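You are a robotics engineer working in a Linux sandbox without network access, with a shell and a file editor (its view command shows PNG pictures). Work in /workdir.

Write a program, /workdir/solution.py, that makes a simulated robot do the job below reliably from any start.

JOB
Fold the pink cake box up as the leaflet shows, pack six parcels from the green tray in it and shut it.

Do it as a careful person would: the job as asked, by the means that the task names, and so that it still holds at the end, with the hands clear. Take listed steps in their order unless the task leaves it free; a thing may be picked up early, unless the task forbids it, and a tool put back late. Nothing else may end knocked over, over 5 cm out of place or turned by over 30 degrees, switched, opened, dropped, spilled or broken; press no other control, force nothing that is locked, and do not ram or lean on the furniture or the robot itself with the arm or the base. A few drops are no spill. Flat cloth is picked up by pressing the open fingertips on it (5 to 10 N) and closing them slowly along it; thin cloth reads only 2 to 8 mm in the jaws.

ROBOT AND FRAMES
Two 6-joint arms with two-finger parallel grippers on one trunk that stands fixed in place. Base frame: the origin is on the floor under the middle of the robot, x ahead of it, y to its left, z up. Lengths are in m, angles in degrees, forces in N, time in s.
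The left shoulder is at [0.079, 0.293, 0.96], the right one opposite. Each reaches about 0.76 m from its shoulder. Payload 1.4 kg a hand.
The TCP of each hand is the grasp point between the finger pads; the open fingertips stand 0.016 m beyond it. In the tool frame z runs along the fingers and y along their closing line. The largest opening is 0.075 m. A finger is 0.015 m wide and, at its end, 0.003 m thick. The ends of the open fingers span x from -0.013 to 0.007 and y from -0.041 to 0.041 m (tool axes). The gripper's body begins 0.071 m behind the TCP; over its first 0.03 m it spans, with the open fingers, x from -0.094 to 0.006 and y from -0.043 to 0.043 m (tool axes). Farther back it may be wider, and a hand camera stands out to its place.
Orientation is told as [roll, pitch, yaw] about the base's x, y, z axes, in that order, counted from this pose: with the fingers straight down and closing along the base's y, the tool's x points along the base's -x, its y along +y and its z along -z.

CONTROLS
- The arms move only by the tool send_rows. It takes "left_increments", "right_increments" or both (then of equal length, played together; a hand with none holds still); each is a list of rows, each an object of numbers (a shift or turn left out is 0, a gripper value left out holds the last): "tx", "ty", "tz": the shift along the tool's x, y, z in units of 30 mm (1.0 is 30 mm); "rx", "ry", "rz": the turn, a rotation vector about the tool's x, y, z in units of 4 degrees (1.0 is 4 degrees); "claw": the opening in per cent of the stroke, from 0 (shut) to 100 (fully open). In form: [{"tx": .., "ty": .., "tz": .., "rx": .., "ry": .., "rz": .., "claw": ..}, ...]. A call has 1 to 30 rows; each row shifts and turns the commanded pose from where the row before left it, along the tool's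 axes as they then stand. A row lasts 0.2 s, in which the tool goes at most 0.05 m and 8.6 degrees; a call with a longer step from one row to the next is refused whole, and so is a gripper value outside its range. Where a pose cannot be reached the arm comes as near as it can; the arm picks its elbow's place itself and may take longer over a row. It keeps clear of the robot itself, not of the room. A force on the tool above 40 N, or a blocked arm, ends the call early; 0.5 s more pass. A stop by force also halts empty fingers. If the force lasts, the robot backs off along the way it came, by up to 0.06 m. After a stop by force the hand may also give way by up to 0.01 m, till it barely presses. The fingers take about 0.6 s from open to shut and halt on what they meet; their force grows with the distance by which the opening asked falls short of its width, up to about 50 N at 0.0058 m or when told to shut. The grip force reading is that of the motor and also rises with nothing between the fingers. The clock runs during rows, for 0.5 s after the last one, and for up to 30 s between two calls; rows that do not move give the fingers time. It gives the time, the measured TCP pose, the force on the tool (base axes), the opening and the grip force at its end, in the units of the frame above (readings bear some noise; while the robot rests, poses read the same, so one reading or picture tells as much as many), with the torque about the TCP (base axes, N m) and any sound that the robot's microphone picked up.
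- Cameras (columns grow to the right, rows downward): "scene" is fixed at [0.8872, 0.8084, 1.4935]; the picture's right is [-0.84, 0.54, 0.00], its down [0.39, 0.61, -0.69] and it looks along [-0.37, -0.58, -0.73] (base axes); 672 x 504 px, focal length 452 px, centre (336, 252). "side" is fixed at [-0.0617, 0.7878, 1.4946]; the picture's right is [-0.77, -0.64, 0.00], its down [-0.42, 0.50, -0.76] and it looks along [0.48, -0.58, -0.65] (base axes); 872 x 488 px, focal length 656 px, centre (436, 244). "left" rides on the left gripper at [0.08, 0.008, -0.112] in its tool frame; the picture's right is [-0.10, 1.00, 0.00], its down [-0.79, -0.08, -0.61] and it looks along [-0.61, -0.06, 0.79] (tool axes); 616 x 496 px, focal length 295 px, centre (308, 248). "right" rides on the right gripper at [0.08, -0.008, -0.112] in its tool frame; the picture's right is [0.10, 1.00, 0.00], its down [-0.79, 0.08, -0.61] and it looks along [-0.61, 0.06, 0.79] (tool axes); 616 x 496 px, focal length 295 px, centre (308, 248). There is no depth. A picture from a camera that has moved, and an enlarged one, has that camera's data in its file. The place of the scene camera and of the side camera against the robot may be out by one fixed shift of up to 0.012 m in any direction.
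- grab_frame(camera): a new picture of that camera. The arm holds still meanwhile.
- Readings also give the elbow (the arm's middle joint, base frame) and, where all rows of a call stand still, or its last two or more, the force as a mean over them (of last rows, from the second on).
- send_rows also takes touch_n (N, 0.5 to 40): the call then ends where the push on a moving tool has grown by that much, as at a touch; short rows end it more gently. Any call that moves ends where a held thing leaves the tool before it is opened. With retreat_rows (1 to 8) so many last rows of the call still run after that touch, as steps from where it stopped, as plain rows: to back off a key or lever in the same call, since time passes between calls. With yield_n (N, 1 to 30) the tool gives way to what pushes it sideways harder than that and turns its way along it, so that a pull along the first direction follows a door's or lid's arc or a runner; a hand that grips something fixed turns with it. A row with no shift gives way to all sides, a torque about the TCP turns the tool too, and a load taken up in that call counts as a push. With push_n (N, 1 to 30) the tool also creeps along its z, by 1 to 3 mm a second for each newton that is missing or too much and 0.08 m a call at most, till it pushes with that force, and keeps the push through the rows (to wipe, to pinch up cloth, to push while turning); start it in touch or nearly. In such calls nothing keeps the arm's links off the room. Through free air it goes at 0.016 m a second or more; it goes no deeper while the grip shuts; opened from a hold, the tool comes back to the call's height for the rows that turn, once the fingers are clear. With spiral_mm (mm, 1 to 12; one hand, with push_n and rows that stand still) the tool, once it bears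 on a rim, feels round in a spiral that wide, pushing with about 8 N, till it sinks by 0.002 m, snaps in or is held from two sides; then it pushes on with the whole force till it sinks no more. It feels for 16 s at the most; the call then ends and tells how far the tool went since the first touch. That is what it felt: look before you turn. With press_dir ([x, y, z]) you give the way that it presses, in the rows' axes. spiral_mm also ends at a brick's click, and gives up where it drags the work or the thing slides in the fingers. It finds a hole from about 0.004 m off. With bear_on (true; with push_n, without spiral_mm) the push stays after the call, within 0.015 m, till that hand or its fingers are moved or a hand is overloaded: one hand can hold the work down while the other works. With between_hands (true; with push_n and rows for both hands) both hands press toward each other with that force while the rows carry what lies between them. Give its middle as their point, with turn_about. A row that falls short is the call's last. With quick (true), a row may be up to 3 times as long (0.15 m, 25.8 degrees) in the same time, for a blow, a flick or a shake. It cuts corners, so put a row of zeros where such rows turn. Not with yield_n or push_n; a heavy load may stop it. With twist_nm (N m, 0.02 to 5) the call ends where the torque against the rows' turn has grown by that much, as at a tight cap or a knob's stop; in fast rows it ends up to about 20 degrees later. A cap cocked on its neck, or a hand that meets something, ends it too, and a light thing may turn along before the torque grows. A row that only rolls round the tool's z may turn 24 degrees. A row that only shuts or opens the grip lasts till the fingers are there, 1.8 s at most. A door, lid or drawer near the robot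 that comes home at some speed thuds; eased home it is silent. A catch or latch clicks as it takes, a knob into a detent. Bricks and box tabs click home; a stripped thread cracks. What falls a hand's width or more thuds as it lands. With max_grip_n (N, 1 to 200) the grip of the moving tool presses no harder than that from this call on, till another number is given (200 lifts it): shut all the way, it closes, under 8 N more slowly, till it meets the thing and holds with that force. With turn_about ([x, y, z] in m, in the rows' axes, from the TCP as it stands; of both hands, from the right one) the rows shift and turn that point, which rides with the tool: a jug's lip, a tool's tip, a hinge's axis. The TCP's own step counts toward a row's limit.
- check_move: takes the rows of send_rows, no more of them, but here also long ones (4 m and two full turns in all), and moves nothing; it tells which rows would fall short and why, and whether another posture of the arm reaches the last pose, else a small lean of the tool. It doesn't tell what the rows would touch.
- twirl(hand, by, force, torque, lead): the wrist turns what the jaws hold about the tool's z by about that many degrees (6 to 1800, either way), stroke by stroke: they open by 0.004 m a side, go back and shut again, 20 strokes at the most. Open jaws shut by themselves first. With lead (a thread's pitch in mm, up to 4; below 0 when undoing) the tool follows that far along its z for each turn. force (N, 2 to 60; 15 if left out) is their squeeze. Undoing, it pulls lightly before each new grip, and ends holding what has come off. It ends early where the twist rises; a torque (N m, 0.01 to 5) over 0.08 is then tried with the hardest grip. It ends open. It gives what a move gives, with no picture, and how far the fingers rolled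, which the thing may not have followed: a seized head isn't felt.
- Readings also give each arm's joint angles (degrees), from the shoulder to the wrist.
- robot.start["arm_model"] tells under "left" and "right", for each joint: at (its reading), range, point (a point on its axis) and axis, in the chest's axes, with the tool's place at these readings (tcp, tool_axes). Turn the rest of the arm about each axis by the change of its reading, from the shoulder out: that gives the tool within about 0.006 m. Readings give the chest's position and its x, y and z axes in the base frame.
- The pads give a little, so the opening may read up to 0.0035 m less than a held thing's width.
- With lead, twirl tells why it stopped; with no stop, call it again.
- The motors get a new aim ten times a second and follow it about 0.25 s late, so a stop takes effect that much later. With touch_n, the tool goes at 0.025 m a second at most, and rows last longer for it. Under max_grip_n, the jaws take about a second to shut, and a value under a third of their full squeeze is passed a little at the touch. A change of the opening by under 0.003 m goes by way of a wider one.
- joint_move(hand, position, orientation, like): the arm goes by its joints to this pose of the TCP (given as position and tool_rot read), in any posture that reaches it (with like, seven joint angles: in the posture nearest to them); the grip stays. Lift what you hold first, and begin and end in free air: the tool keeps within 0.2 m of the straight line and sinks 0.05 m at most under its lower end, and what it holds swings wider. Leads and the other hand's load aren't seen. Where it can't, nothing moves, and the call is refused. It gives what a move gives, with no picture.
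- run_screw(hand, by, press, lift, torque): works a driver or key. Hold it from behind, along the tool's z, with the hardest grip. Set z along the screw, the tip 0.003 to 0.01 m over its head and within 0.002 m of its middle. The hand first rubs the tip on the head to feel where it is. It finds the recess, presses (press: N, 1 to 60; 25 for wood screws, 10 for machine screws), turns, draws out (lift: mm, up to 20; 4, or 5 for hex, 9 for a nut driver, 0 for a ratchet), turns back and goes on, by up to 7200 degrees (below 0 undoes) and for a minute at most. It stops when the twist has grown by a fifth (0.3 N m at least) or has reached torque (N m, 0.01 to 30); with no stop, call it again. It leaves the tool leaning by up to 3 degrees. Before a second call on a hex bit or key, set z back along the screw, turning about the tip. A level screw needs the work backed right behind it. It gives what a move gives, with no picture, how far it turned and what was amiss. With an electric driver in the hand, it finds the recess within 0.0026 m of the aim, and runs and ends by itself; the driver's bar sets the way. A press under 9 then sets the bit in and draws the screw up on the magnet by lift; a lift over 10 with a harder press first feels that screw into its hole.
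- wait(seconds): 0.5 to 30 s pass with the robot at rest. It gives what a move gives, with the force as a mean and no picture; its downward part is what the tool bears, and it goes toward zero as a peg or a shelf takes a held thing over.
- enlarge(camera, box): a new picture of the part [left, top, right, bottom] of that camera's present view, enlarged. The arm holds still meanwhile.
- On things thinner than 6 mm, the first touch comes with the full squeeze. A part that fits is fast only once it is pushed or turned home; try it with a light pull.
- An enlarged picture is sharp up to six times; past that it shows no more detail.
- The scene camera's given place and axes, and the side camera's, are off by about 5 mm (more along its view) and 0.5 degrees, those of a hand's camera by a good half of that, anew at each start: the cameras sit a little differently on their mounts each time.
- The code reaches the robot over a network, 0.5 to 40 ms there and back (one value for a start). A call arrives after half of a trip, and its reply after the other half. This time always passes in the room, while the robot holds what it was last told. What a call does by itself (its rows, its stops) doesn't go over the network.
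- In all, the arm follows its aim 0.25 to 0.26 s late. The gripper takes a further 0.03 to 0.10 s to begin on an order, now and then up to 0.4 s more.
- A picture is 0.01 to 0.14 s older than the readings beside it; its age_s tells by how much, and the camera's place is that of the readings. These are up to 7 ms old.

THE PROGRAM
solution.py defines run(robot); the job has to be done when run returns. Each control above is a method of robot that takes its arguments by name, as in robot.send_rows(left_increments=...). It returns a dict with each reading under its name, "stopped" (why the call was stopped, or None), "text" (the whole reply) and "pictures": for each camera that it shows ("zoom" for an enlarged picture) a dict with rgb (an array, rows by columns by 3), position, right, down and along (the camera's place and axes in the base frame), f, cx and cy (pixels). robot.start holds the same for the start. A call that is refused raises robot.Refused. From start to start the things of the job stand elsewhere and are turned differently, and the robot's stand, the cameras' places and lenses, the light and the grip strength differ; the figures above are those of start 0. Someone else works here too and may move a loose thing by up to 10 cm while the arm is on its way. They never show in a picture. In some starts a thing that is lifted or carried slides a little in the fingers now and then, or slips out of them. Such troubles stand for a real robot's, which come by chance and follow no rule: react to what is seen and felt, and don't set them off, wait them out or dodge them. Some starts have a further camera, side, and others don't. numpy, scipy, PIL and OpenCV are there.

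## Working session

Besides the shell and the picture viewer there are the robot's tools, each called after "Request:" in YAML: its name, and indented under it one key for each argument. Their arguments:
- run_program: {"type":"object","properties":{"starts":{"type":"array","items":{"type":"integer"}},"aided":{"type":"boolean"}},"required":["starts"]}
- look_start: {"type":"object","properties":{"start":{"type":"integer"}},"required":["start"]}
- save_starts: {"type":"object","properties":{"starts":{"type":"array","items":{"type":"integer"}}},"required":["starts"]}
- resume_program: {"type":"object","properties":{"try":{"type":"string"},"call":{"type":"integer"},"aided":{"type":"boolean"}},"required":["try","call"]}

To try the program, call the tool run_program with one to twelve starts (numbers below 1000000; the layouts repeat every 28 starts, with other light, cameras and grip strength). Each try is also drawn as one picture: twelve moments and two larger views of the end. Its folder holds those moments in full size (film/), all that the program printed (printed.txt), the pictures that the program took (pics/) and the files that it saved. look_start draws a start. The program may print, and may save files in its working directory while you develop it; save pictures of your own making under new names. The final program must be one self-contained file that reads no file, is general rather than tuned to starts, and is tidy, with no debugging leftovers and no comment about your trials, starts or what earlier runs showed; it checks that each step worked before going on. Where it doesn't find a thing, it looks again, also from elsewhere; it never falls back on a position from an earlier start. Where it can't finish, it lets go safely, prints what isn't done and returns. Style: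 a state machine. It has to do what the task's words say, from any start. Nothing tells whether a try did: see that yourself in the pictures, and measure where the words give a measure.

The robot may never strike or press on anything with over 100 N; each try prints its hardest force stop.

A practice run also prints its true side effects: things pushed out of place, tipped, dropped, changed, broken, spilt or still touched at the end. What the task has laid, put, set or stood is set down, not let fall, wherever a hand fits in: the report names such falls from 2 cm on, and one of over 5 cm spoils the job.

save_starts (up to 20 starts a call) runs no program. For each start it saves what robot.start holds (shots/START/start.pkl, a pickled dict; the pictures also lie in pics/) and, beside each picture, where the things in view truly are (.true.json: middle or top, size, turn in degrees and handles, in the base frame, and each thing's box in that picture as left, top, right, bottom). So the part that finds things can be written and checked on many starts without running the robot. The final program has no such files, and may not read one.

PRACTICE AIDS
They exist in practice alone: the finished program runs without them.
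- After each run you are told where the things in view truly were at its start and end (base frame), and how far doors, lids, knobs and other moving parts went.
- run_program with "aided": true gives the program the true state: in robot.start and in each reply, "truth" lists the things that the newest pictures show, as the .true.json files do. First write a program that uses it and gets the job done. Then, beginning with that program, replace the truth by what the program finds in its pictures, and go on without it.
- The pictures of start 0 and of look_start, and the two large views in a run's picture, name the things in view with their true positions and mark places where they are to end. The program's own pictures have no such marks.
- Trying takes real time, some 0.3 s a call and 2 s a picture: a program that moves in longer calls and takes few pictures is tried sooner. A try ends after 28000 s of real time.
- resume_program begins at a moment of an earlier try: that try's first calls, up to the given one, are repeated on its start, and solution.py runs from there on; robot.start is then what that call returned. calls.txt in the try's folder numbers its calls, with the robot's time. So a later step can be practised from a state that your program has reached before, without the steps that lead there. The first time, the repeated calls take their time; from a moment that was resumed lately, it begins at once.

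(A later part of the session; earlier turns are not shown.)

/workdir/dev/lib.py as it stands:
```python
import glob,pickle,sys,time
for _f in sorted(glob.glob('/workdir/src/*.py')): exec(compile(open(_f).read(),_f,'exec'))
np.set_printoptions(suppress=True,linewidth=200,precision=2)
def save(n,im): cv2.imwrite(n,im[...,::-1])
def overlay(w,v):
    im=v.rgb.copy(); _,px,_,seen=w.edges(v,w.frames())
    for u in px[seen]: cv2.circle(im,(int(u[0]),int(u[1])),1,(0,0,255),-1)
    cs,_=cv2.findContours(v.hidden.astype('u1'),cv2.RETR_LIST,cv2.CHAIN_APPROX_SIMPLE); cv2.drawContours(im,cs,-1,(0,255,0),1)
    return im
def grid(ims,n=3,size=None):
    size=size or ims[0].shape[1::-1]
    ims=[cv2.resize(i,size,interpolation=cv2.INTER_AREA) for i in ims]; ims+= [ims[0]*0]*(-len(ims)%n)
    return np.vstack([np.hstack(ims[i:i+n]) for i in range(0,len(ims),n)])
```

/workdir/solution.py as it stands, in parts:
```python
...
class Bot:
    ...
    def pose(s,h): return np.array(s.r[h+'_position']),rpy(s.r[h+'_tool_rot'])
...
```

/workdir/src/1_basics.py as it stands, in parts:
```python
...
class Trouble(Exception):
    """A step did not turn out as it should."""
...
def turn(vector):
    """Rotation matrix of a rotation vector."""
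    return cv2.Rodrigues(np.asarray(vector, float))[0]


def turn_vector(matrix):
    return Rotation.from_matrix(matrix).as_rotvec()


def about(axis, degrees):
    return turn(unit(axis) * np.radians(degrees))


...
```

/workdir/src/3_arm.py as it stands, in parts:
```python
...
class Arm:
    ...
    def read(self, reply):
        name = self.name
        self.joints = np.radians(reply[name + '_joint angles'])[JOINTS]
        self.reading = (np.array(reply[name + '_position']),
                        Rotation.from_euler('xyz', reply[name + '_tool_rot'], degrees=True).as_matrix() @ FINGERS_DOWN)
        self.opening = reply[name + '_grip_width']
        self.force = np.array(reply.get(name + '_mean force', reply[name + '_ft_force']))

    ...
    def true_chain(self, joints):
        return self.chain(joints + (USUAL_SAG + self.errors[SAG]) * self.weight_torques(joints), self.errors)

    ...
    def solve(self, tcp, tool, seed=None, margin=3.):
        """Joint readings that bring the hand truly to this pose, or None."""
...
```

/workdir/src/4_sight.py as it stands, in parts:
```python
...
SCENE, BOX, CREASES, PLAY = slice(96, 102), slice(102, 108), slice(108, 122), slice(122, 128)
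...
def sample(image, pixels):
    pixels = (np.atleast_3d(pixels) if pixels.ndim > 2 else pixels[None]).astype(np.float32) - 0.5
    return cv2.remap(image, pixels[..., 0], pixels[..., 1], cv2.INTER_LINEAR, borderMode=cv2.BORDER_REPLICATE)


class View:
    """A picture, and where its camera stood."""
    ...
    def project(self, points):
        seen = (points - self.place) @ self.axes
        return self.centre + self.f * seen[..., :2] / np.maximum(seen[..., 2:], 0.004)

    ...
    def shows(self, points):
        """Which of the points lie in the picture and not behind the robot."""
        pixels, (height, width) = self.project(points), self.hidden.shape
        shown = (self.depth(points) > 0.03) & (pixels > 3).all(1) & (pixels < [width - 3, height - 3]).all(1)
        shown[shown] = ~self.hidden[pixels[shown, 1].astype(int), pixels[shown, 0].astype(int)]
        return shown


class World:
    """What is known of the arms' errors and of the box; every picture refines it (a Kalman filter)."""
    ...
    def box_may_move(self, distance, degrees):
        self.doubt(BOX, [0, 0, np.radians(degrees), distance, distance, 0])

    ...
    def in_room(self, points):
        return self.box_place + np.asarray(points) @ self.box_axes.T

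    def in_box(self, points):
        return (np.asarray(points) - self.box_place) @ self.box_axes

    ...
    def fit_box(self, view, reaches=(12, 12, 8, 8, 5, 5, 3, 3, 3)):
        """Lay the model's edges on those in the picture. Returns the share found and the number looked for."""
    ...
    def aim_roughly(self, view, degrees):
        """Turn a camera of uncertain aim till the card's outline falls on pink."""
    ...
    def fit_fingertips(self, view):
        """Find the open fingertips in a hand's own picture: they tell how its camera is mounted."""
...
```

```bash
cd /workdir; cat >> src/4_sight.py <<'E'


def table_grid(pitch):
    """Points of a map of the table, rows along x and columns along y."""
    x, y = np.meshgrid(np.arange(0.0, 0.96, pitch), np.arange(-0.7, 0.85, pitch), indexing='ij')
    return np.stack([x, y, np.full_like(x, TABLE + CARD)], -1)


def find_blank(views, pitch=0.005):
    """Place, turn and quality of the flat blank's best match in a map of what is pink."""
    grid = table_grid(pitch)
    votes = np.zeros(grid.shape[:2], np.float32)
    for view in views:
        red, green, blue = np.moveaxis(sample(view.log, view.project(grid)), -1, 0)
        pink = np.minimum((blue - green + 0.08) / 0.1, (red - green - 0.05) / 0.1)
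        pink = np.where(green > np.log(262), (blue - green + 0.05) / 0.05, pink)
        votes += np.clip(pink, -1, 1) * view.shows(grid.reshape(-1, 3)).reshape(votes.shape)
    votes, half, best = np.clip(votes, -1, 1), int(0.37 / pitch), (-np.inf,)
    padded = np.pad(votes, half)
    for yaw in range(0, 360, 3):
        shape = np.zeros((2 * half + 1,) * 2, np.uint8)
        for *_, outline in PANELS.values():
            corners = outline @ about(UP, yaw)[:2, :2].T / pitch + half
            cv2.fillPoly(shape, [np.round(corners[:, ::-1] * 16).astype(np.int32)], 1, shift=4)
        stencil = 2 * shape.astype(np.float32) - cv2.dilate(shape, np.ones((9, 9)))
        scores = cv2.matchTemplate(padded, stencil, cv2.TM_CCORR) / np.abs(stencil).sum()
        if scores.max() > best[0]:
            best = scores.max(), grid[np.unravel_index(scores.argmax(), scores.shape)], yaw
    return best[1], (best[2] + 180) % 360 - 180, best[0]
E
cat > src/5_motion.py <<'E'


# ---------------------------------------------------------------- moving
def between(start, end, share):
    (p0, r0), (p1, r1) = start, end
    return p0 + share * (p1 - p0), r0 @ turn(share * turn_vector(r0.T @ r1))


def pose_gap(start, end):
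    return np.linalg.norm(end[0] - start[0]), np.degrees(np.linalg.norm(turn_vector(start[1].T @ end[1])))


def raised(pose, height):
    return pose[0] + height * UP, pose[1]


class Mover:
    """Takes true poses of the hands and turns them into rows."""

    def __init__(self, robot, world):
        self.robot, self.world, self.arms = robot, world, world.arms
        self.aims = {name: arm.joints.copy() for name, arm in self.arms.items()}
        self.trims = {name: np.zeros(3) for name in self.arms}
        self.reply = robot.start

    def call(self, control, **arguments):
        reply = getattr(self.robot, control)(**arguments)
        if 'left_position' in reply:
            self.reply = reply
            for arm in self.arms.values():
                arm.read(reply)
        return reply

    def rest(self, seconds=0.5):
        self.call('wait', seconds=seconds)

    def view(self, camera):
        return View(self.world, camera, self.call('grab_frame', camera=camera)['pictures'][camera])

    def aim(self, name):
        """The true pose that the hand was last sent to."""
        return self.arms[name].true_chain(self.aims[name])[:2]

    def resume_from_reading(self, name):
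        arm = self.arms[name]
        arm.command, self.aims[name], self.trims[name] = arm.reading, arm.joints.copy(), np.zeros(3)

    def along_lines(self, name, poses, speed=0.1, seed=None):
        """Joint angles for each row of a way along straight lines through the poses."""
        arm, joints = self.arms[name], self.aims[name] if seed is None else seed
        way, start = [], arm.true_chain(joints)[:2]
        for end in poses:
            distance, degrees = pose_gap(start, end)
            count = max(1, int(np.ceil(max(distance / (0.2 * speed), degrees / min(7., 100 * speed)) - 0.05)))
            for share in np.arange(1, count + 1) / count:
                last, joints = joints, arm.solve(*between(start, end, share), joints)
                if joints is None or np.abs(joints - last).max() > 0.6:
                    raise Trouble(f'the {name} hand cannot reach {np.round(end[0], 3)}')
                way.append(joints)
            start = end
        return way

    def along_joints(self, name, start, end):
        chain, way = self.arms[name].chain, [start]
        for share in np.linspace(0, 1, 121)[1:]:
            joints = start + share * (end - start)
            distance, degrees = pose_gap(chain(way[-1])[:2], chain(joints)[:2])
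            if distance > 0.036 or degrees > 6 or share == 1:
                way.append(joints)
        return way[1:]

    def play(self, ways, claws=None, **options):
        """Send the hands along their ways of joint angles together. Returns why they were stopped, if so."""
        length = max(map(len, ways.values()))
        for first in range(0, length, 30):
            rows = {}
            for name, way in ways.items():
                arm, rows[name] = self.arms[name], []
                claw = np.atleast_1d((claws or {}).get(name, []))
                for k in range(first, min(first + 30, length)):
                    self.aims[name] = way[min(k, len(way) - 1)]
                    (p0, r0), (p1, r1) = arm.command, arm.chain(self.aims[name])[:2]
                    arm.command = p1 + self.trims[name], r1
                    values = np.r_[(arm.command[0] - p0) @ r0 / 0.03, np.degrees(turn_vector(r0.T @ r1)) / 4]
                    row = dict(zip(('tx', 'ty', 'tz', 'rx', 'ry', 'rz'), map(float, values)))
                    if len(claw):
                        row['claw'] = float(np.clip(100 * claw[min(k, len(claw) - 1)] / STROKE, 0, 100))
                    rows[name].append(row)
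            stopped = self.call('send_rows', **{name + '_increments': r for name, r in rows.items()}, **options)['stopped']
            for name in ways:
                distance, degrees = pose_gap(self.arms[name].command, self.arms[name].reading)
                if stopped or distance > 0.03 or degrees > 12:
                    self.resume_from_reading(name)
                    stopped = stopped or 'the arm did not follow'
            if stopped:
                return stopped
        return None

    def line(self, name, poses, speed=0.1, opening=None, **options):
        claws = None if opening is None else {name: opening}
        return self.play({name: self.along_lines(name, poses, speed)}, claws, **options)

    def grip(self, name, opening, **options):
        return self.play({name: [self.aims[name]]}, {name: opening}, **options)

    def way_to(self, name, pose, height=0.14):
        """Up, over by the joints, and down to the pose."""
        arm, start = self.arms[name], self.aim(name)
        goal = arm.solve(*pose)
        if goal is None:
            raise Trouble(f'the {name} hand cannot reach {np.round(pose[0], 3)}')
        up, down = self.way_up(name, self.aims[name], height), self.way_up(name, goal, height)
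        return up[1:] + self.along_joints(name, up[-1], down[-1]) + down[-2::-1]

    def way_up(self, name, joints, height):
        arm, way = self.arms[name], [joints]
        tcp, tool = arm.true_chain(joints)[:2]
        rise = TABLE + height - tcp[2]
        for lift in np.linspace(0, rise, int(np.ceil(max(rise, 0) / 0.025)) + 1)[1:]:
            higher = arm.solve(tcp + lift * UP, tool, way[-1])
            way.append(way[-1] + [0, -0.06, 0, 0, 0, 0] if higher is None else higher)
        return way

    def travel(self, goals, openings=None, height=0.14):
        ways = {name: self.way_to(name, pose, height) for name, pose in goals.items()}
        return self.play({name: way + way[-1:] * 2 for name, way in ways.items()}, openings)

    def settle(self, name, pose, within=0.0008, tries=4):
        """Make up for friction and sag till the free hand truly stands at the pose."""
        arm = self.arms[name]
        for _ in range(tries):
            miss = pose[0] - arm.pose[0]
            if np.linalg.norm(miss) < within:
                break
            self.trims[name] = self.trims[name] + 0.8 * np.clip(self.aim(name)[0] - arm.pose[0], -0.01, 0.01)
            self.line(name, [pose, pose])
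        return np.linalg.norm(pose[0] - arm.pose[0])
E
cat > dev/dev.py <<'E'

# ======== dev only
import pickle, base64, zlib
np.set_printoptions(suppress=True,linewidth=200,precision=2)
def save(n,im): cv2.imwrite(n,im[...,::-1])
class Spy:
    def __init__(s,robot,n=0): s._r=robot; s.n=n; s.start=robot.start; s.Refused=robot.Refused; s.log=[]; s.truth=None
    def __getattr__(s,k):
        f=getattr(s._r,k)
        def g(**a):
            r=f(**a); s.n+=1
            s.log.append((s.n,k,{x:y for x,y in a.items()},{x:y for x,y in r.items() if x not in('pictures',)}))
            if r.get('truth'): s.truth=r['truth']
            if r.get('stopped'): print('  STOP',s.n,r['stopped'])
            for l in r['text'].split('\n'):
                if not l.startswith(('left_','right_','chest','time','taken')) and 'joints allow' not in l and 'times; it' not in l: print('  >',s.n,l[:200])
            return r
        return g
def tang(spy):
    return ' '.join('%s=%d'%(''.join(w[0] for w in t['name'].split()[3:]),t['now']) for t in spy.truth or [] if 'now' in t and abs(t['now'])>0.5)+' | '+str([(t['centre'],t['yaw'],t['tilt']) for t in spy.truth or [] if t['name']=='pink cake box'])
SHOTS=[]
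def snap(m,tag,at=(0,0,0.03),half=0.2,hand=None):
    w=m.world; c=SCENECAM[0]; d=w.in_room(at)-c['position']; z=d@c['along']
    u,v=c['cx']+c['f']*(d@c['right'])/z,c['cy']+c['f']*(d@c['down'])/z; r=c['f']*half/z
    im=m.robot.enlarge(camera='scene',box=[float(x) for x in(u-r,v-.75*r,u+r,v+.75*r)])['pictures']['zoom']['rgb'].copy()
    cv2.putText(im,f'{m.robot.n} {tag}',(5,25),0,0.8,(255,255,0),2); SHOTS.append(im)
    print(m.robot.n,tag,tang(m.robot))
    if hand: SHOTS.append(m.robot.grab_frame(camera=hand)['pictures'][hand]['rgb'])
def show(m,h,tag=''):
    w=m.world; a=w.arms[h]; p,R=a.pose; c,C=m.aim(h)
    print('  ',m.robot.n,h[0],tag,'tip',(w.in_box(p+R@[0,0,.016])*1e3+[0,0,1.5]).round(1),'err',((p-c)@w.box_axes*1e3).round(1),np.degrees(turn_vector(R@C.T)@w.box_axes).round(1),'F',(a.force@w.box_axes).round(1),'w',a.opening,m.reply[h+'_finger_force'])
def grid(ims,n=3,size=(600,450)):
    ims=[cv2.resize(i,size,interpolation=cv2.INTER_AREA) for i in ims]; ims+= [ims[0]*0]*(-len(ims)%n)
    return np.vstack([np.hstack(ims[i:i+n]) for i in range(0,len(ims),n)])
SCENECAM=[]; CHECKS={}
def checkpoint(m,tag,extra=None):
    w=m.world
    CHECKS[tag]=pickle.dumps(dict(n=m.robot.n,start={k:v for k,v in START[0].items() if k not in('pictures','truth')},cam=SCENECAM[0],state=w.state,cover=w.cover,aims=m.aims,trims=m.trims,cmd={h:a.command for h,a in w.arms.items()},reply={k:v for k,v in m.reply.items() if k not in('pictures','truth')},extra=extra))
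    print('CHECK',tag,m.robot.n)
START=[]
def begin(robot):
    if RESUME:
        d=pickle.loads(zlib.decompress(base64.b64decode(RESUME))); spy=Spy(robot,d['n']); START.append(d['start']); SCENECAM.append(d['cam'])
        w=World(d['start']); w.state[:]=d['state']; w.cover=d['cover']; m=Mover(spy,w); m.aims=d['aims']; m.trims=d['trims']; m.reply=d['reply']
        for h,a in w.arms.items(): a.read(d['reply']); a.command=d['cmd'][h]
        return m,d['extra']
    spy=Spy(robot); START.append(robot.start); SCENECAM.append({k:v for k,v in robot.start['pictures']['scene'].items() if k!='rgb'})
    return Mover(spy,World(robot.start)),None
def finish(m):
    for k in range(0,len(SHOTS),9): save(f'shots{k//9}.png',grid(SHOTS[k:k+9]))
    pickle.dump(CHECKS,open('checks.pkl','wb')); pickle.dump(m.robot.log,open('log.pkl','wb'))
    print('\n'*1500)
def run(robot):
    m,extra=begin(robot)
    try: experiment(m,extra)
    except Exception:
        import traceback; print(traceback.format_exc()[-1200:])
    finally: finish(m)
E
cat > build.py <<'E'
#!/usr/bin/env python3
"""build.py [experiment.py [run_dir checkpoint]]"""
import sys,glob,pickle,base64,zlib
s=''.join(open(f).read() for f in sorted(glob.glob('/workdir/src/*.py')))
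if len(sys.argv)>1:
    res=''
    if len(sys.argv)>2:
        b=pickle.load(open(f'/workdir/runs/{sys.argv[2]}/checks.pkl','rb'))[sys.argv[3]]; res=base64.b64encode(zlib.compress(b)).decode(); print('resume call',pickle.loads(b)['n'])
    s+=open('/workdir/dev/dev.py').read()+open(sys.argv[1]).read()+f'\nRESUME="{res}"\n'
compile(s,'s','exec'); open('/workdir/solution.py','w').write(s)
E
chmod +x build.py
cat > dev/a4.py <<'E'
exec(open('/workdir/dev/lib.py').read())
import json
for i in range(28):
    st=pickle.load(open(f'shots/{i}/start.pkl','rb')); w=World(st)
    t=[t for t in json.load(open(f'shots/{i}/pics/000_scene.true.json'))['things'] if t['name']=='pink cake box'][0]
    t0=time.time(); v=View(w,'scene',st['pictures']['scene'])
    p,y,s=find_blank([v]+[View(w,h,st['pictures'][h]) for h in('left','right')])
    w.state[BOX][2:5]=[np.radians(y),*p[:2]]; w.box_may_move(0.015,4); f=w.fit_box(v)
    print(i,((p-t['centre'])[:2]*1e3).round(),y-t['yaw'],'%.2f'%s,'%.2f %d'%f,((w.box_place-t['centre'])[:2]*1e3).round(),round(np.degrees(w.state[BOX][2])-t['yaw'],1),end=' | ' if i%2==0 else '\n')
print(time.time()-t0)
E
python3 dev/a4.py
```

```text
0 [ 2. -1.] 2.0 0.87 0.99 546 [-6. -2.] 0.3 | 1 [-4. -6.] -1.0 0.76 0.99 546 [-3. -0.] -0.1
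2 [-4. -9.] 2.0 0.76 0.98 308 [-2. -7.] 0.0 | 3 [2. 0.] 0.0 0.92 0.99 546 [-1.  2.] -0.3
4 [  2. -14.] -1.0 0.81 0.98 546 [ 1. -6.] -0.1 | 5 [  6. -10.] 1.0 0.66 0.95 340 [ 6. -7.] 0.5
6 [-2. -5.] -1.0 0.89 0.98 546 [-2.  3.] -0.3 | 7 [2. 8.] -2.0 0.67 0.82 454 [ 3. -0.] 0.1
8 [19. -8.] 1.0 0.75 0.97 546 [13.  5.] 0.3 | 9 [-1. -6.] 4.0 0.75 0.99 410 [-2. -2.] 0.7
10 [1. 1.] -2.0 0.68 0.99 395 [6. 0.] -0.0 | 11 [  0. -12.] 2.0 0.82 0.98 546 [-2.  1.] 0.4
12 [-4. -2.] 2.0 0.88 0.91 546 [-3. -1.] -0.5 | 13 [ 5. -3.] 0.0 0.90 0.99 546 [1. 3.] 0.1
14 [12. -3.] 0.0 0.86 0.99 468 [ -2. -10.] -0.2 | 15 [-2.  8.] 0.0 0.87 0.99 546 [-4.  7.] -0.2
16 [-6. -2.] -4.0 0.81 0.99 546 [2. 1.] 0.0 | 17 [ 7. -1.] -1.0 0.87 0.98 546 [8. 9.] 0.5
18 [-3. -2.] -2.0 0.90 0.99 546 [-1.  1.] -0.1 | 19 [1. 1.] 0.0 0.90 0.99 546 [5. 3.] 0.0
20 [-10.  -1.] 0.0 0.87 1.00 546 [-6.  7.] 0.0 | 21 [-1. -3.] -2.0 0.87 0.98 546 [-4.  4.] -0.7
22 [-4.  3.] -1.0 0.90 0.99 546 [2. 3.] 0.2 | 23 [1. 5.] -1.0 0.86 0.99 546 [2. 4.] 0.3
24 [16. -5.] 0.0 0.89 0.93 546 [13.  6.] 0.6 | 25 [-11.   2.] 0.0 0.91 0.99 546 [-4.  5.] -0.5
26 [10. -5.] 0.0 0.87 0.99 546 [ 7. -2.] 0.7 | 27 [  4. -13.] 0.0 0.93 0.97 546 [-2. -4.] -0.2
0.2696037292480469
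```

```bash
cd /workdir; cat > dev/common.py <<'E'

def hp(w,tip,heading,lean=(0,0),at=(0,0)):
    """tip: mm box frame (z over table); lean: fingers point toward +x,+y by degrees; at: tool x,y of ref point (mm)"""
    R=about(UP,np.degrees(w.state[BOX][2]))@turn(np.radians([lean[1],-lean[0],0]))@about(UP,heading)@FINGERS_DOWN
    p=w.in_room(mm(tip[0],tip[1],0)); p[2]=TABLE+tip[2]/1000
    return p-R@mm(at[0],at[1],16),R
def park(m,h):
    s=1 if h=='left' else -1
    m.travel({h:(np.array([0.28,s*0.42,0.93]),about(UP,s*25)@FINGERS_DOWN)})
def calibrate(m):
    w=m.world; st=m.robot.start
    v=View(w,'scene',st['pictures']['scene'])
    p,y,s=find_blank([v]+[View(w,h,st['pictures'][h]) for h in('left','right')])
    w.state[BOX][2:5]=[np.radians(y),*p[:2]]; w.box_may_move(0.015,4); print(w.fit_box(v))
    for h,o,L in (('right','left',[((-40,-110,130),60,(10,15)),((-20,-80,90),100,(20,25)),((-60,-100,70),0,(10,0)),((-20,-40,70),50,(25,25))]),
                  ('left','right',[((-40,60,130),-60,(10,0)),((-80,0,80),0,(-10,0)),((-100,20,70),-90,(25,0)),((-20,150,90),50,(0,0)),((-100,20,70),-90,(0,0))])):
        park(m,o); n=0
        for tip,hd,lean in L:
            try: m.travel({h:hp(w,tip,hd,lean)},{h:STROKE},height=0.08)
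            except Trouble as e: print(e); continue
            m.rest(); v=m.view(h)
            if n<2: w.fit_fingertips(v); w.aim_roughly(v,7-4*n)
            p0=w.in_box(w.arms[h].pose[0]); f=w.fit_box(v); n+=1
            print(h,'%.2f %d'%f,(w.in_box(w.arms[h].pose[0])-p0)*1e3)
E
cat > dev/e3.py <<'E'
def experiment(m,extra):
    w=m.world
    if not RESUME:
        calibrate(m); checkpoint(m,'cal')
    m.travel({'left':hp(w,(-160,40,60),-90)},{'left':0.0})
    # right hand holds
    m.travel({'right':hp(w,(30,-40,15),50,(20,20))},{'right':0.0}); m.settle('right',hp(w,(30,-40,15),50,(20,20))); show(m,'right')
    for z in (8,5,3,1,-1,-3,-5,-7):
        P=hp(w,(30,-40,z),50,(20,20)); m.line('right',[P,P,P,P],speed=.03); show(m,'right',str(z))
    checkpoint(m,'held')
    h='left'
    P=hp(w,(-153,30,10),-90); m.line(h,[P]); m.settle(h,P); show(m,h)
    for z in (5,2,0,-1,-2):
        P=hp(w,(-153,30,z),-90); m.line(h,[P,P,P,P],speed=.03); show(m,h,str(z))
    for x in (-147,-144,-141):
        P=hp(w,(x,30,-1),-90); m.line(h,[P,P,P,P],speed=.03); show(m,h,str(x))
    snap(m,'touch',(-0.1,0,0.03),0.15,h)
    for a in (10,20,35,50,65):
        P=hp(w,(-94.55-3-43*np.cos(np.radians(a)),30,43*np.sin(np.radians(a))-1),-90); m.line(h,[P,P],speed=.03); show(m,h,str(a)); snap(m,str(a),(-0.1,0,0.03),0.15)
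    m.line(h,[hp(w,(-165,30,38),-90)]); snap(m,'released',(-0.1,0,0.03),0.15,h)
    m.rest(10); snap(m,'10 s',(-0.1,0,0.03),0.15)
E
cat dev/common.py dev/e3.py > dev/x.py; ./build.py dev/x.py
```

```text
(no output)
```

Request:
run_program:
  starts: [18]
  aided: true

```text
start 18: the program ran to its end; ended at 99 s after 68 calls; force stops 0; side effects: cake box is still touched; picture: runs/008_start18/film.png
truly, at the start (base frame, m): pink cake box middle [0.433, 0.112, 0.721], turned 5.0 degrees; parcel middle [0.474, -0.32, 0.733], turned 89.0 degrees; pink cake box inside top [0.433, 0.114, 0.723], turned 5.0 degrees; parcel middle [0.481, -0.227, 0.733], turned 82.0 degrees; parcel middle [0.396, -0.315, 0.733], turned 84.0 degrees; parcel middle [0.403, -0.221, 0.733], turned 91.0 degrees; parcel middle [0.318, -0.309, 0.733], turned 88.0 degrees; parcel middle [0.325, -0.215, 0.733], turned 83.0 degrees; pink cake box left front ear middle [0.324, -0.01, 0.721], turned to -0.0 degrees (shut 90.0, open 0.0); pink cake box left side middle [0.315, 0.102, 0.721], turned to 0.0 degrees (shut 90.0, open 0.0); pink cake box front wall middle [0.443, 0.001, 0.721], turned to -0.0 degrees (shut 90.0, open 0.0); pink cake box wall top middle [0.445, -0.026, 0.721], turned to -0.0 degrees (shut 90.0, open 0.0); pink cake box inner wall middle [0.448, -0.054, 0.721], turned to -0.0 degrees (shut 90.0, open 0.0); pink cake box left back ear middle [0.305, 0.212, 0.721], turned to 0.0 degrees (shut 90.0, open 0.0); green tray middle [0.399, -0.268, 0.726], turned 86.0 degrees; pink cake box back wall middle [0.424, 0.223, 0.721], turned to -0.0 degrees (shut 90.0, open 0.0)
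truly, at the end (base frame, m): pink cake box middle [0.435, 0.113, 0.721], turned 5.0 degrees; parcel middle [0.474, -0.32, 0.733], turned 89.0 degrees; pink cake box inside top [0.434, 0.115, 0.723], turned 5.0 degrees; parcel middle [0.481, -0.227, 0.733], turned 82.0 degrees; parcel middle [0.396, -0.315, 0.733], turned 84.0 degrees; parcel middle [0.403, -0.221, 0.733], turned 91.0 degrees; parcel middle [0.318, -0.309, 0.733], turned 88.0 degrees; parcel middle [0.325, -0.215, 0.733], turned 83.0 degrees; pink cake box left side middle [0.316, 0.103, 0.721], turned to 0.0 degrees (shut 90.0, open 0.0); pink cake box front wall middle [0.444, 0.003, 0.721], turned to 0.0 degrees (shut 90.0, open 0.0); pink cake box wall top middle [0.447, -0.025, 0.722], turned to -0.0 degrees (shut 90.0, open 0.0); pink cake box right side middle [0.553, 0.124, 0.721], turned to 0.0 degrees (shut 90.0, open 0.0); pink cake box left back ear middle [0.306, 0.213, 0.721], turned to 0.0 degrees (shut 90.0, open 0.0); pink cake box right front ear middle [0.563, 0.012, 0.722], turned to 0.0 degrees (shut 90.0, open 0.0); pink cake box inner wall middle [0.449, -0.052, 0.722], turned to -0.0 degrees (shut 90.0, open 0.0); pink cake box left front ear middle [0.326, -0.009, 0.722], turned to 0.0 degrees (shut 90.0, open 0.0)
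truly, parts that move: pink cake box left front ear turns from 90 (shut) to 0 (open) degrees: -0 at the start, -0 to -0 on the way, 0 at the end; pink cake box left side turns from 90 (shut) to 0 (open) degrees: 0 at the start, 0 to 0 on the way, 0 at the end; pink cake box front wall turns from 90 (shut) to 0 (open) degrees: -0 at the start, -0 to -0 on the way, 0 at the end; pink cake box wall top turns from 90 (shut) to 0 (open) degrees: -0 at the start, -0 to -0 on the way, -0 at the end; pink cake box inner wall turns from 90 (shut) to 0 (open) degrees: -0 at the start, -0 to -0 on the way, -0 at the end; pink cake box left back ear turns from 90 (shut) to 0 (open) degrees: 0 at the start, 0 to 0 on the way, 0 at the end; pink cake box back wall turns from 90 (shut) to 0 (open) degrees: -0 at the start, -0 to -0 on the way, -0 at the end; pink cake box left lid wing turns from 90 (shut) to 0 (open) degrees: 0 at the start, 0 to 0 on the way, 0 at the end
0.721], 5.0, 0)]
  > 58 left hand out of reach, approached as far as the arm can: row 1 (row 1: the arm would meet the other arm; short by 0.006 m and 0.0 degrees)
   58 l 35 tip [-151.4   30.9    1. ] err [-0.4 -0.2 -0. ] [-0.   0.1  0. ] F [-2.8  0.8 10. ] w 0.0 39.4
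59 35  | [([0.434, 0.113, 0.721], 5.0, 0)]
  > 60 left hand out of reach, approached as far as the arm can: row 1 (row 1: the arm would meet the other arm; short by 0.006 m and 0.0 degrees)
   60 l 50 tip [-151.4   30.9    1.1] err [-0.1 -0.5  0. ] [-0.1  0.   0. ] F [-2.7  0.5  9.7] w 0.0 40.4
61 50  | [([0.434, 0.113, 0.721], 5.0, 0)]
  > 62 left hand out of reach, approached as far as the arm can: row 1 (row 1: the arm would meet the other arm; short by 0.006 m and 0.0 degrees)
   62 l 65 tip [-151.4   30.9    1.1] err [-0.1 -0.5  0. ] [-0.1  0.   0. ] F [-3.6 -0.9  9.8] w 0.0 40.0
63 65  | [([0.434, 0.113, 0.721], 5.0, 0)]
65 released  | [([0.434, 0.113, 0.721], 5.0, 0)]
68 10 s  | [([0.435, 0.113, 0.721], 5.0, 0)]
```

```bash
cd /workdir; cat > p <<'E'
#!/bin/bash
d=$(ls -d /workdir/runs/* | tail -1); [ -n "$1" ] && d=$(ls -d /workdir/runs/$1* | tail -1); echo $d; grep -v '^$' $d/printed.txt | cut -c1-${W:-200}; cp $d/shots*.png /workdir/pics/ 2>/dev/null
E
chmod +x p; ./p
```

```text
/workdir/runs/008_start18
(np.float64(0.9926739926739927), np.int64(546))
right 0.87 433 [-1.12 -1.33  2.42]
right 0.86 299 [ 1.31 -1.62 -1.51]
right 0.87 290 [-1.11  2.44 -1.06]
right 0.82 375 [ 0.41 -0.94 -0.67]
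left 0.96 305 [0.89 0.01 4.81]
left 0.86 228 [-0.   -1.42  0.25]
left 0.99 213 [ 0.74  2.57 -2.36]
left 0.84 191 [-0.01 -2.16  0.28]
left 0.98 209 [0.23 0.17 0.12]
CHECK cal 29
   33 r  tip [ 29.6 -39.9  14.7] err [-0.4  0.2 -0.3] [-0.3 -0.1 -0.3] F [-2.1 -0.5  1.7] w 0.0 40.1
   34 r 8 tip [ 30.2 -39.6   7.3] err [ 0.1  0.5 -0.7] [-0.2 -0.2 -0.4] F [ 0.  -0.2  1.7] w 0.0 39.9
   35 r 5 tip [ 30.3 -40.2   5.2] err [ 0.2 -0.1  0.2] [-0.2 -0.2 -0.5] F [-0.4 -0.4  2.6] w 0.0 39.9
   36 r 3 tip [ 29.8 -40.1   4.4] err [-0.3  0.   1.4] [-0.2 -0.2 -0.4] F [-0.  -0.2  7.2] w 0.0 39.6
   37 r 1 tip [ 29.9 -40.1   3.8] err [-0.2  0.   2.9] [-0.3 -0.1 -0.4] F [-6.1 -4.6 10.1] w 0.0 40.2
   38 r -1 tip [ 29.4 -39.9   3.5] err [-0.6  0.3  4.5] [-0.3 -0.1 -0.4] F [-3.1 -2.5 12.4] w 0.0 40.6
   39 r -3 tip [ 29.2 -39.8   3. ] err [-0.9  0.3  6. ] [-0.3 -0.1 -0.4] F [-7.1 -5.6 14.3] w 0.0 40.4
   40 r -5 tip [ 29.6 -40.2   2.2] err [-0.4 -0.   7.2] [-0.3 -0.1 -0.4] F [-7.5 -5.8 17.8] w 0.0 40.5
   41 r -7 tip [ 29.8 -40.    1.9] err [-0.3  0.1  8.9] [-0.3 -0.1 -0.4] F [-8.9 -6.5 20.2] w 0.0 40.0
CHECK held 41
   43 l  tip [-152.5   30.1   10.4] err [0.5 0.  0.4] [ 0.3  0.  -0.6] F [-1.4  2.6  1.6] w 0.0 40.2
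   44 l 5 tip [-152.3   29.8    6. ] err [ 0.8 -0.3  1. ] [ 0.3  0.  -0.6] F [-1.   1.6  1.4] w 0.0 40.3
   45 l 2 tip [-152.5   29.8    3. ] err [ 0.6 -0.3  1.1] [ 0.4  0.1 -0.6] F [-1.2  1.9  1.6] w 0.0 40.1
   46 l 0 tip [-152.6   29.7    1.7] err [ 0.5 -0.4  1.7] [ 0.4  0.1 -0.6] F [-1.2  2.2  4.1] w 0.0 40.6
   47 l -1 tip [-152.7   29.9    1.4] err [ 0.3 -0.2  2.4] [ 0.5  0.1 -0.5] F [-1.5  2.   8.3] w 0.0 40.0
   48 l -2 tip [-152.7   29.9    1.4] err [ 0.3 -0.2  3.4] [ 0.5  0.1 -0.5] F [-1.3  1.5  9.5] w 0.0 40.5
  > 49 left hand out of reach, approached as far as the arm can: row 1 (row 1: the arm would meet the other arm; short by 0.003 m and 0.0 degrees)
   49 l -147 tip [-151.5   30.9    1.1] err [-4.4  0.7  2.1] [ 0.8  0.3 -0.2] F [-2.6  0.9  9.7] w 0.0 40.1
   50 l -144 tip [-151.4   30.9    1. ] err [-7.3  0.7  2. ] [ 0.8  0.4 -0.2] F [-2.3  0.9  9.5] w 0.0 39.8
  > 51 left hand out of reach, approached as far as the arm can: row 1 (row 1: the arm would meet the other arm; short by 0.003 m and 0.0 degrees)
   51 l -141 tip [-151.4   30.9    1. ] err [-10.3   0.7   2. ] [ 0.8  0.4 -0.2] F [-2.1 -0.   9.3] w 0.0 39.7
52 touch  | [([0.434, 0.113, 0.721], 5.0, 0)]
  > 54 left hand out of reach, approached as far as the arm can: row 1 (row 1: the arm would meet the other arm; short by 0.004 m and 0.0 degrees)
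   54 l 10 tip [-151.4   30.9    1. ] err [-11.4   0.7  -5.4] [ 0.8  0.4 -0.2] F [-2.8  1.4  9.7] w 0.0 39.9
55 10  | [([0.434, 0.113, 0.721], 5.0, 0)]
  > 56 left hand out of reach, approached as far as the arm can: row 1 (row 1: the arm would meet the other arm; short by 0.003 m and 0.0 degrees)
   56 l 20 tip [-151.4   30.9    1. ] err [-13.4   0.7 -12.7] [ 0.8  0.4 -0.2] F [-2.2  1.2 10.3] w 0.0 40.4
57 20  | [([0.434, 0.113, 0.721], 5.0, 0)]
  > 58 left hand out of reach, approached as far as the arm can: row 1 (row 1: the arm would meet the other arm; short by 0.006 m and 0.0 degrees)
   58 l 35 tip [-151.4   30.9    1. ] err [-0.4 -0.2 -0. ] [-0.   0.1  0. ] F [-2.8  0.8 10. ] w 0.0 39.4
59 35  | [([0.434, 0.113, 0.721], 5.0, 0)]
  > 60 left hand out of reach, approached as far as the arm can: row 1 (row 1: the arm would meet the other arm; short by 0.006 m and 0.0 degrees)
   60 l 50 tip [-151.4   30.9    1.1] err [-0.1 -0.5  0. ] [-0.1  0.   0. ] F [-2.7  0.5  9.7] w 0.0 40.4
61 50  | [([0.434, 0.113, 0.721], 5.0, 0)]
  > 62 left hand out of reach, approached as far as the arm can: row 1 (row 1: the arm would meet the other arm; short by 0.006 m and 0.0 degrees)
   62 l 65 tip [-151.4   30.9    1.1] err [-0.1 -0.5  0. ] [-0.1  0.   0. ] F [-3.6 -0.9  9.8] w 0.0 40.0
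63 65  | [([0.434, 0.113, 0.721], 5.0, 0)]
65 released  | [([0.434, 0.113, 0.721], 5.0, 0)]
68 10 s  | [([0.435, 0.113, 0.721], 5.0, 0)]
```

View /workdir/pics/shots0.png

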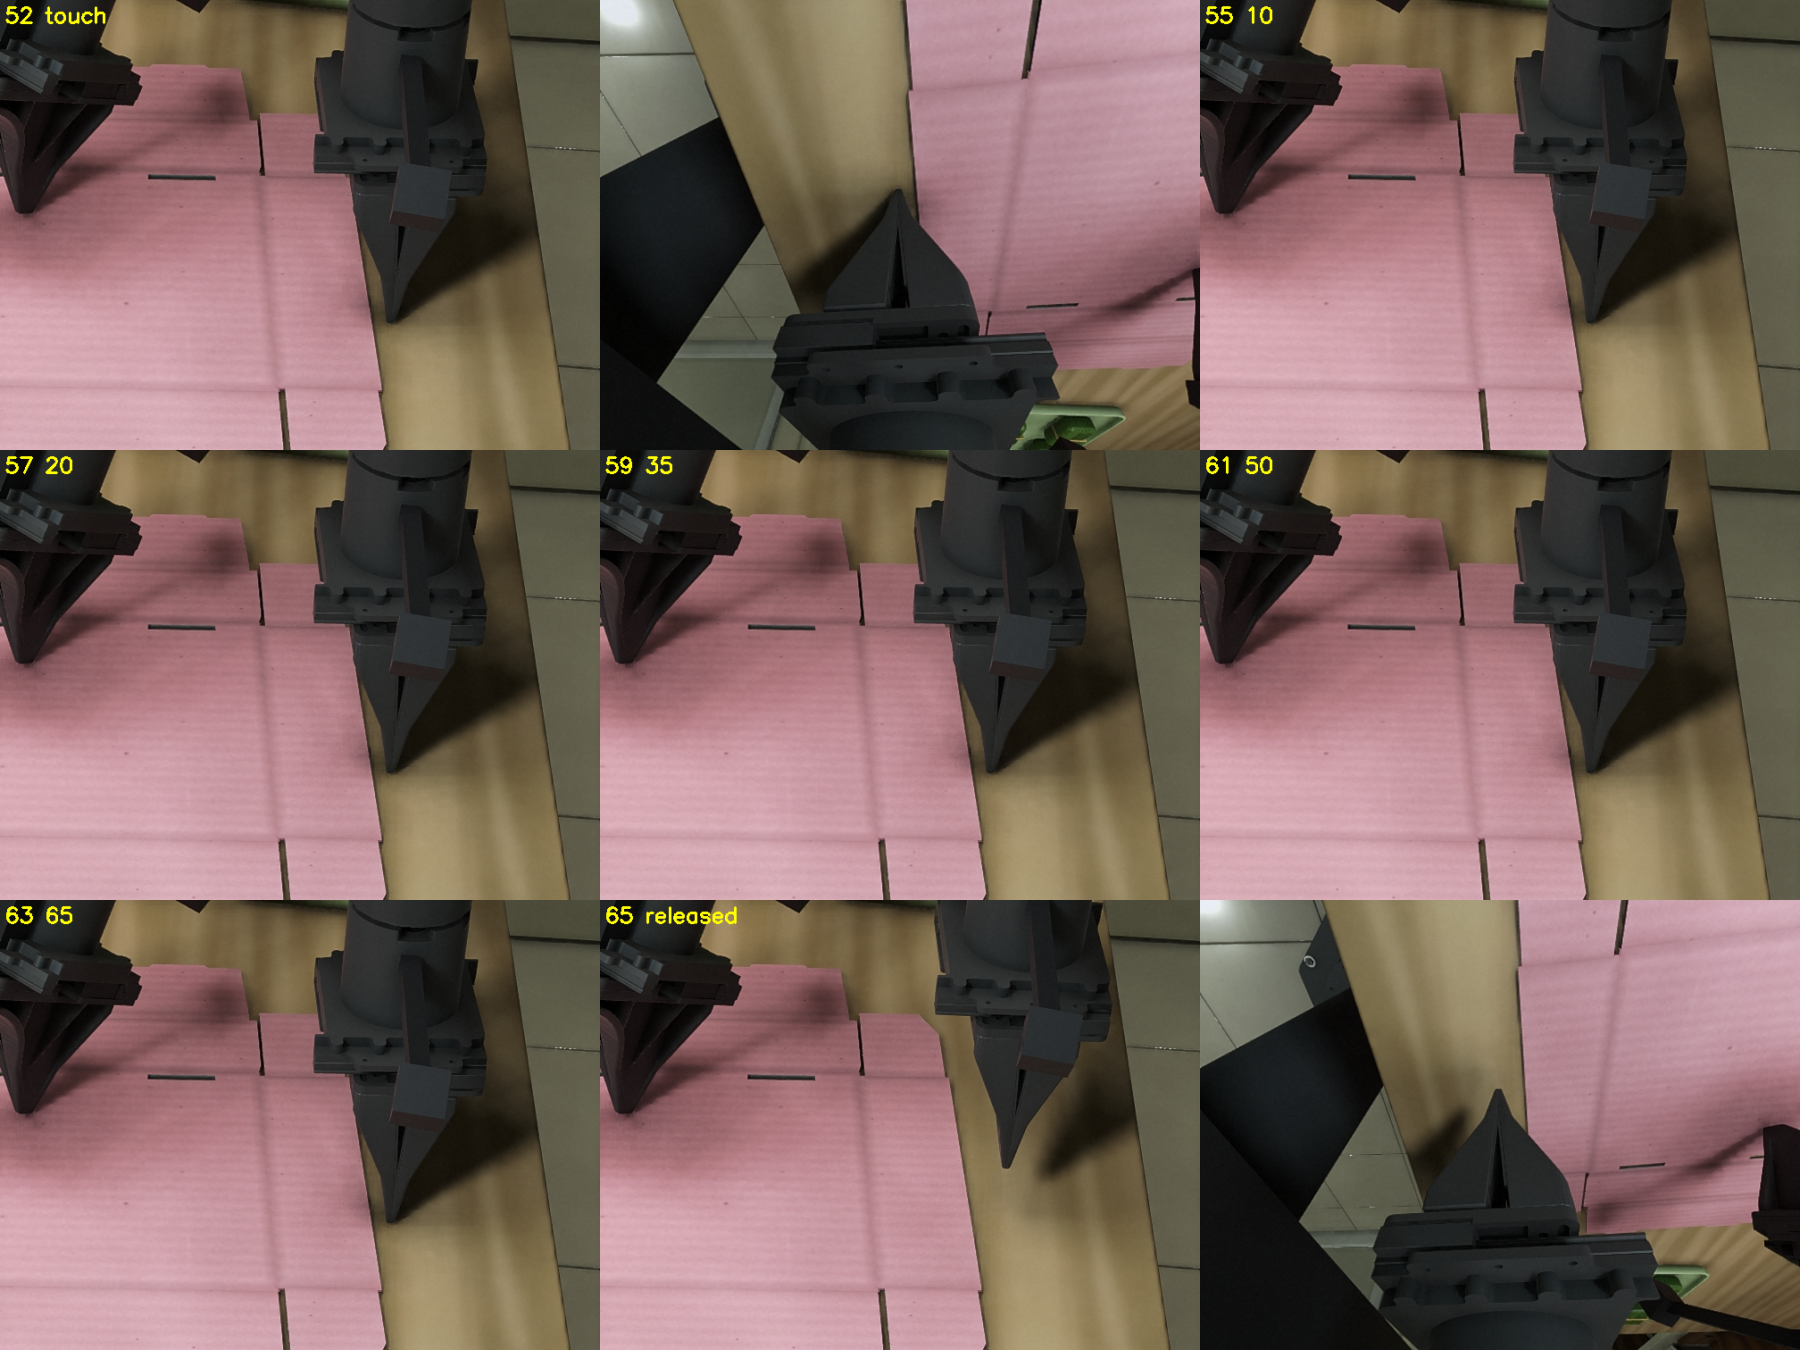

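```bash
cd /workdir
python3 - <<'E'
s=open('src/5_motion.py').read()
s=s.replace("""            stopped = self.call('send_rows', **{name + '_increments': r for name, r in rows.items()}, **options)['stopped']
""","""            reply = self.call('send_rows', **{name + '_increments': r for name, r in rows.items()}, **options)
            stopped = reply['stopped'] or ('out of reach' if 'out of reach' in reply['text'] else None)
""")
open('src/5_motion.py','w').write(s)
E
cat > dev/e4.py <<'E'
def experiment(m,extra):
    w=m.world; h='left'; a=w.arms[h]
    P=hp(w,(-115,30,12),-90,(3,0)); m.travel({h:P},{h:0.073},height=0.06); m.settle(h,P); show(m,h)
    P=hp(w,(-115,30,-1.5),-90,(3,0)); m.line(h,[P,P,P],speed=.03); show(m,h)
    snap(m,'down',(-0.1,0,0.03),0.15)
    m.grip(h,0.0,max_grip_n=5); show(m,h); snap(m,'squeezed',(-0.1,0,0.03),0.15,h)
    o=a.opening*1e3; xa=-115+o/2+2
    for al in (0,-5,-10,-20,-30):
        P=hp(w,(xa,30,-0.5),-90,(al,0),(0,a.opening*500+2)); m.line(h,[P,P,P],speed=.03); show(m,h,str(al)); snap(m,str(al),(-0.1,0,0.03),0.15)
    m.line(h,[raised(m.aim(h),0.0)],opening=0.075);m.line(h,[raised(m.aim(h),0.07)]); snap(m,'released',(-0.1,0,0.03),0.15)
E
cat dev/common.py dev/e4.py > dev/x.py; ./build.py dev/x.py 008_start18 cal
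```

```text
resume call 29
```

Request:
resume_program:
  try: "runs/008_start18"
  call: 29
  aided: true

```text
start 18: the program ran to its end; ended at 72 s after 18 calls; force stops 0; side effects: cake box is still touched; picture: runs/009_start18/film.png
truly, at the start (base frame, m): pink cake box middle [0.433, 0.112, 0.721], turned 5.0 degrees; parcel middle [0.474, -0.32, 0.733], turned 89.0 degrees; pink cake box inside top [0.433, 0.114, 0.723], turned 5.0 degrees; parcel middle [0.481, -0.227, 0.733], turned 82.0 degrees; parcel middle [0.396, -0.315, 0.733], turned 84.0 degrees; parcel middle [0.403, -0.221, 0.733], turned 91.0 degrees; parcel middle [0.318, -0.309, 0.733], turned 88.0 degrees; parcel middle [0.325, -0.215, 0.733], turned 83.0 degrees; pink cake box left front ear middle [0.324, -0.01, 0.721], turned to -0.0 degrees (shut 90.0, open 0.0); pink cake box left side middle [0.315, 0.102, 0.721], turned to 0.0 degrees (shut 90.0, open 0.0); pink cake box front wall middle [0.443, 0.001, 0.721], turned to -0.0 degrees (shut 90.0, open 0.0); pink cake box wall top middle [0.445, -0.026, 0.721], turned to -0.0 degrees (shut 90.0, open 0.0); pink cake box inner wall middle [0.448, -0.054, 0.721], turned to -0.0 degrees (shut 90.0, open 0.0); pink cake box left back ear middle [0.305, 0.212, 0.721], turned to 0.0 degrees (shut 90.0, open 0.0); green tray middle [0.399, -0.268, 0.726], turned 86.0 degrees; pink cake box back wall middle [0.424, 0.223, 0.721], turned to -0.0 degrees (shut 90.0, open 0.0)
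truly, at the end (base frame, m): pink cake box middle [0.432, 0.114, 0.721], turned 5.0 degrees; parcel middle [0.474, -0.32, 0.733], turned 89.0 degrees; pink cake box inside top [0.432, 0.116, 0.723], turned 5.0 degrees; parcel middle [0.481, -0.227, 0.733], turned 82.0 degrees; parcel middle [0.396, -0.315, 0.733], turned 84.0 degrees; parcel middle [0.403, -0.221, 0.733], turned 91.0 degrees; parcel middle [0.318, -0.309, 0.733], turned 88.0 degrees; parcel middle [0.325, -0.215, 0.733], turned 83.0 degrees; pink cake box left side middle [0.313, 0.105, 0.722], turned to 0.7 degrees (shut 90.0, open 0.0); pink cake box left back ear middle [0.304, 0.215, 0.722], turned to 0.1 degrees (shut 90.0, open 0.0); pink cake box back wall middle [0.423, 0.225, 0.722], turned to 0.1 degrees (shut 90.0, open 0.0); pink cake box left front ear middle [0.322, -0.008, 0.722], turned to 0.2 degrees (shut 90.0, open 0.0); pink cake box front wall middle [0.441, 0.003, 0.722], turned to 0.1 degrees (shut 90.0, open 0.0); pink cake box wall top middle [0.443, -0.024, 0.722], turned to -0.0 degrees (shut 90.0, open 0.0); pink cake box left lid wing middle [0.305, 0.325, 0.722], turned to 0.0 degrees (shut 90.0, open 0.0); pink cake box lid middle [0.414, 0.331, 0.722], turned to -0.1 degrees (shut 90.0, open 0.0)
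truly, parts that move: pink cake box left front ear turns from 90 (shut) to 0 (open) degrees: -0 at the start, -0 to 0.2 on the way, 0.2 at the end; pink cake box left side turns from 90 (shut) to 0 (open) degrees: 0 at the start, 0 to 0.7 on the way, 0.7 at the end; pink cake box front wall turns from 90 (shut) to 0 (open) degrees: -0 at the start, -0 to 0.1 on the way, 0.1 at the end; pink cake box wall top turns from 90 (shut) to 0 (open) degrees: -0 at the start, -0 to -0 on the way, -0 at the end; pink cake box inner wall turns from 90 (shut) to 0 (open) degrees: -0 at the start, -0 to -0 on the way, -0 at the end; pink cake box left back ear turns from 90 (shut) to 0 (open) degrees: 0 at the start, 0 to 0.1 on the way, 0.1 at the end; pink cake box back wall turns from 90 (shut) to 0 (open) degrees: -0 at the start, -0 to 0.1 on the way, 0.1 at the end; pink cake box left lid wing turns from 90 (shut) to 0 (open) degrees: 0 at the start, 0 to 0 on the way, 0 at the end
7 2.  1.3] F [-4.4  0.4  5.2] w 0.0 36.9
44 -20 ls=0 | [([0.428, 0.112, 0.721], 4.0, 0)]
   45 l -30 tip [-83.5  31.1   4.9] err [-4.8  0.9  4.2] [1.1 1.2 0.8] F [-3.9  1.5  4.2] w 0.0 36.6
46 -30 ls=0 | [([0.43, 0.113, 0.721], 5.0, 0)]
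Traceback (most recent call last):
  File "solution.py", line 744, in run
    try: experiment(m,extra)
         ~~~~~~~~~~^^^^^^^^^
  File "solution.py", line 781, in experiment
    m.line(h,[raised(m.aim(h),0.0)],opening=0.075);m.line(h,[raised(m.aim(h),0.07)]); snap(m,'released',(-0.1,0,0.03),0.15)
                                                   ~~~~~~^^^^^^^^^^^^^^^^^^^^^^^^^^^
  File "solution.py", line 653, in line
    return self.play({name: self.along_lines(name, poses, speed)}, claws, **options)
                            ~~~~~~~~~~~~~~~~^^^^^^^^^^^^^^^^^^^^
  File "solution.py", line 609, in along_lines
    raise Trouble(f'the {name} hand cannot reach {np.round(end[0], 3)}')
<run_path>.Trouble: the left hand cannot reach [0.33 0.14 0.83]
```

```bash
cd /workdir; ./p
```

```text
/workdir/runs/009_start18
   31 l  tip [-115.3   30.6   11.9] err [-0.2  0.6 -0.1] [-0.   0.5 -0.4] F [-1.2  1.1  1.6] w 0.0749 0.0
   32 l  tip [-116.1   31.5    2.4] err [-0.9  1.4  4. ] [ 0.3  0.7 -0.4] F [-0.4 -0.9 14.9] w 0.0749 0.0
33 down  | [([0.433, 0.112, 0.721], 5.0, 0)]
   34 l  tip [-116.2   31.8    2.3] err [-1.   1.7  3.8] [ 0.2  0.7 -0.3] F [-1.3 -3.7 17.5] w 0.0726 3.1
35 squeezed  | [([0.432, 0.112, 0.721], 5.0, 0)]
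   37 l 0 tip [-112.3   30.6    3.2] err [2.5 0.5 3.7] [ 0.3 -0.6  0.3] F [-3.8 -2.2 14.8] w 0.0634 13.4
38 0  | [([0.432, 0.112, 0.721], 5.0, 0)]
   39 l -5 tip [-101.    30.2    4.4] err [8.7 0.2 2. ] [ 0.3 -2.2  0.1] F [-0.3 -1.  10.6] w 0.0208 0.2
40 -5 ls=0 | [([0.428, 0.111, 0.721], 4.0, 0)]
   41 l -10 tip [-91.1  30.5   4.5] err [-2.1  0.5  2.8] [0.3 0.2 0.9] F [-2.5 -0.9  8. ] w 0.0 36.4
42 -10 ls=0 | [([0.424, 0.111, 0.721], 4.0, 0)]
   43 l -20 tip [-86.3  31.6   4.7] err [-7.2  1.6  4.3] [0.7 2.  1.3] F [-4.4  0.4  5.2] w 0.0 36.9
44 -20 ls=0 | [([0.428, 0.112, 0.721], 4.0, 0)]
   45 l -30 tip [-83.5  31.1   4.9] err [-4.8  0.9  4.2] [1.1 1.2 0.8] F [-3.9  1.5  4.2] w 0.0 36.6
46 -30 ls=0 | [([0.43, 0.113, 0.721], 5.0, 0)]
Traceback (most recent call last):
  File "solution.py", line 744, in run
    try: experiment(m,extra)
         ~~~~~~~~~~^^^^^^^^^
  File "solution.py", line 781, in experiment
    m.line(h,[raised(m.aim(h),0.0)],opening=0.075);m.line(h,[raised(m.aim(h),0.07)]); snap(m,'released',(-0.1,0,0.03),0.15)
                                                   ~~~~~~^^^^^^^^^^^^^^^^^^^^^^^^^^^
  File "solution.py", line 653, in line
    return self.play({name: self.along_lines(name, poses, speed)}, claws, **options)
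                            ~~~~~~~~~~~~~~~~^^^^^^^^^^^^^^^^^^^^
  File "solution.py", line 609, in along_lines
    raise Trouble(f'the {name} hand cannot reach {np.round(end[0], 3)}')
<run_path>.Trouble: the left hand cannot reach [0.33 0.14 0.83]
```

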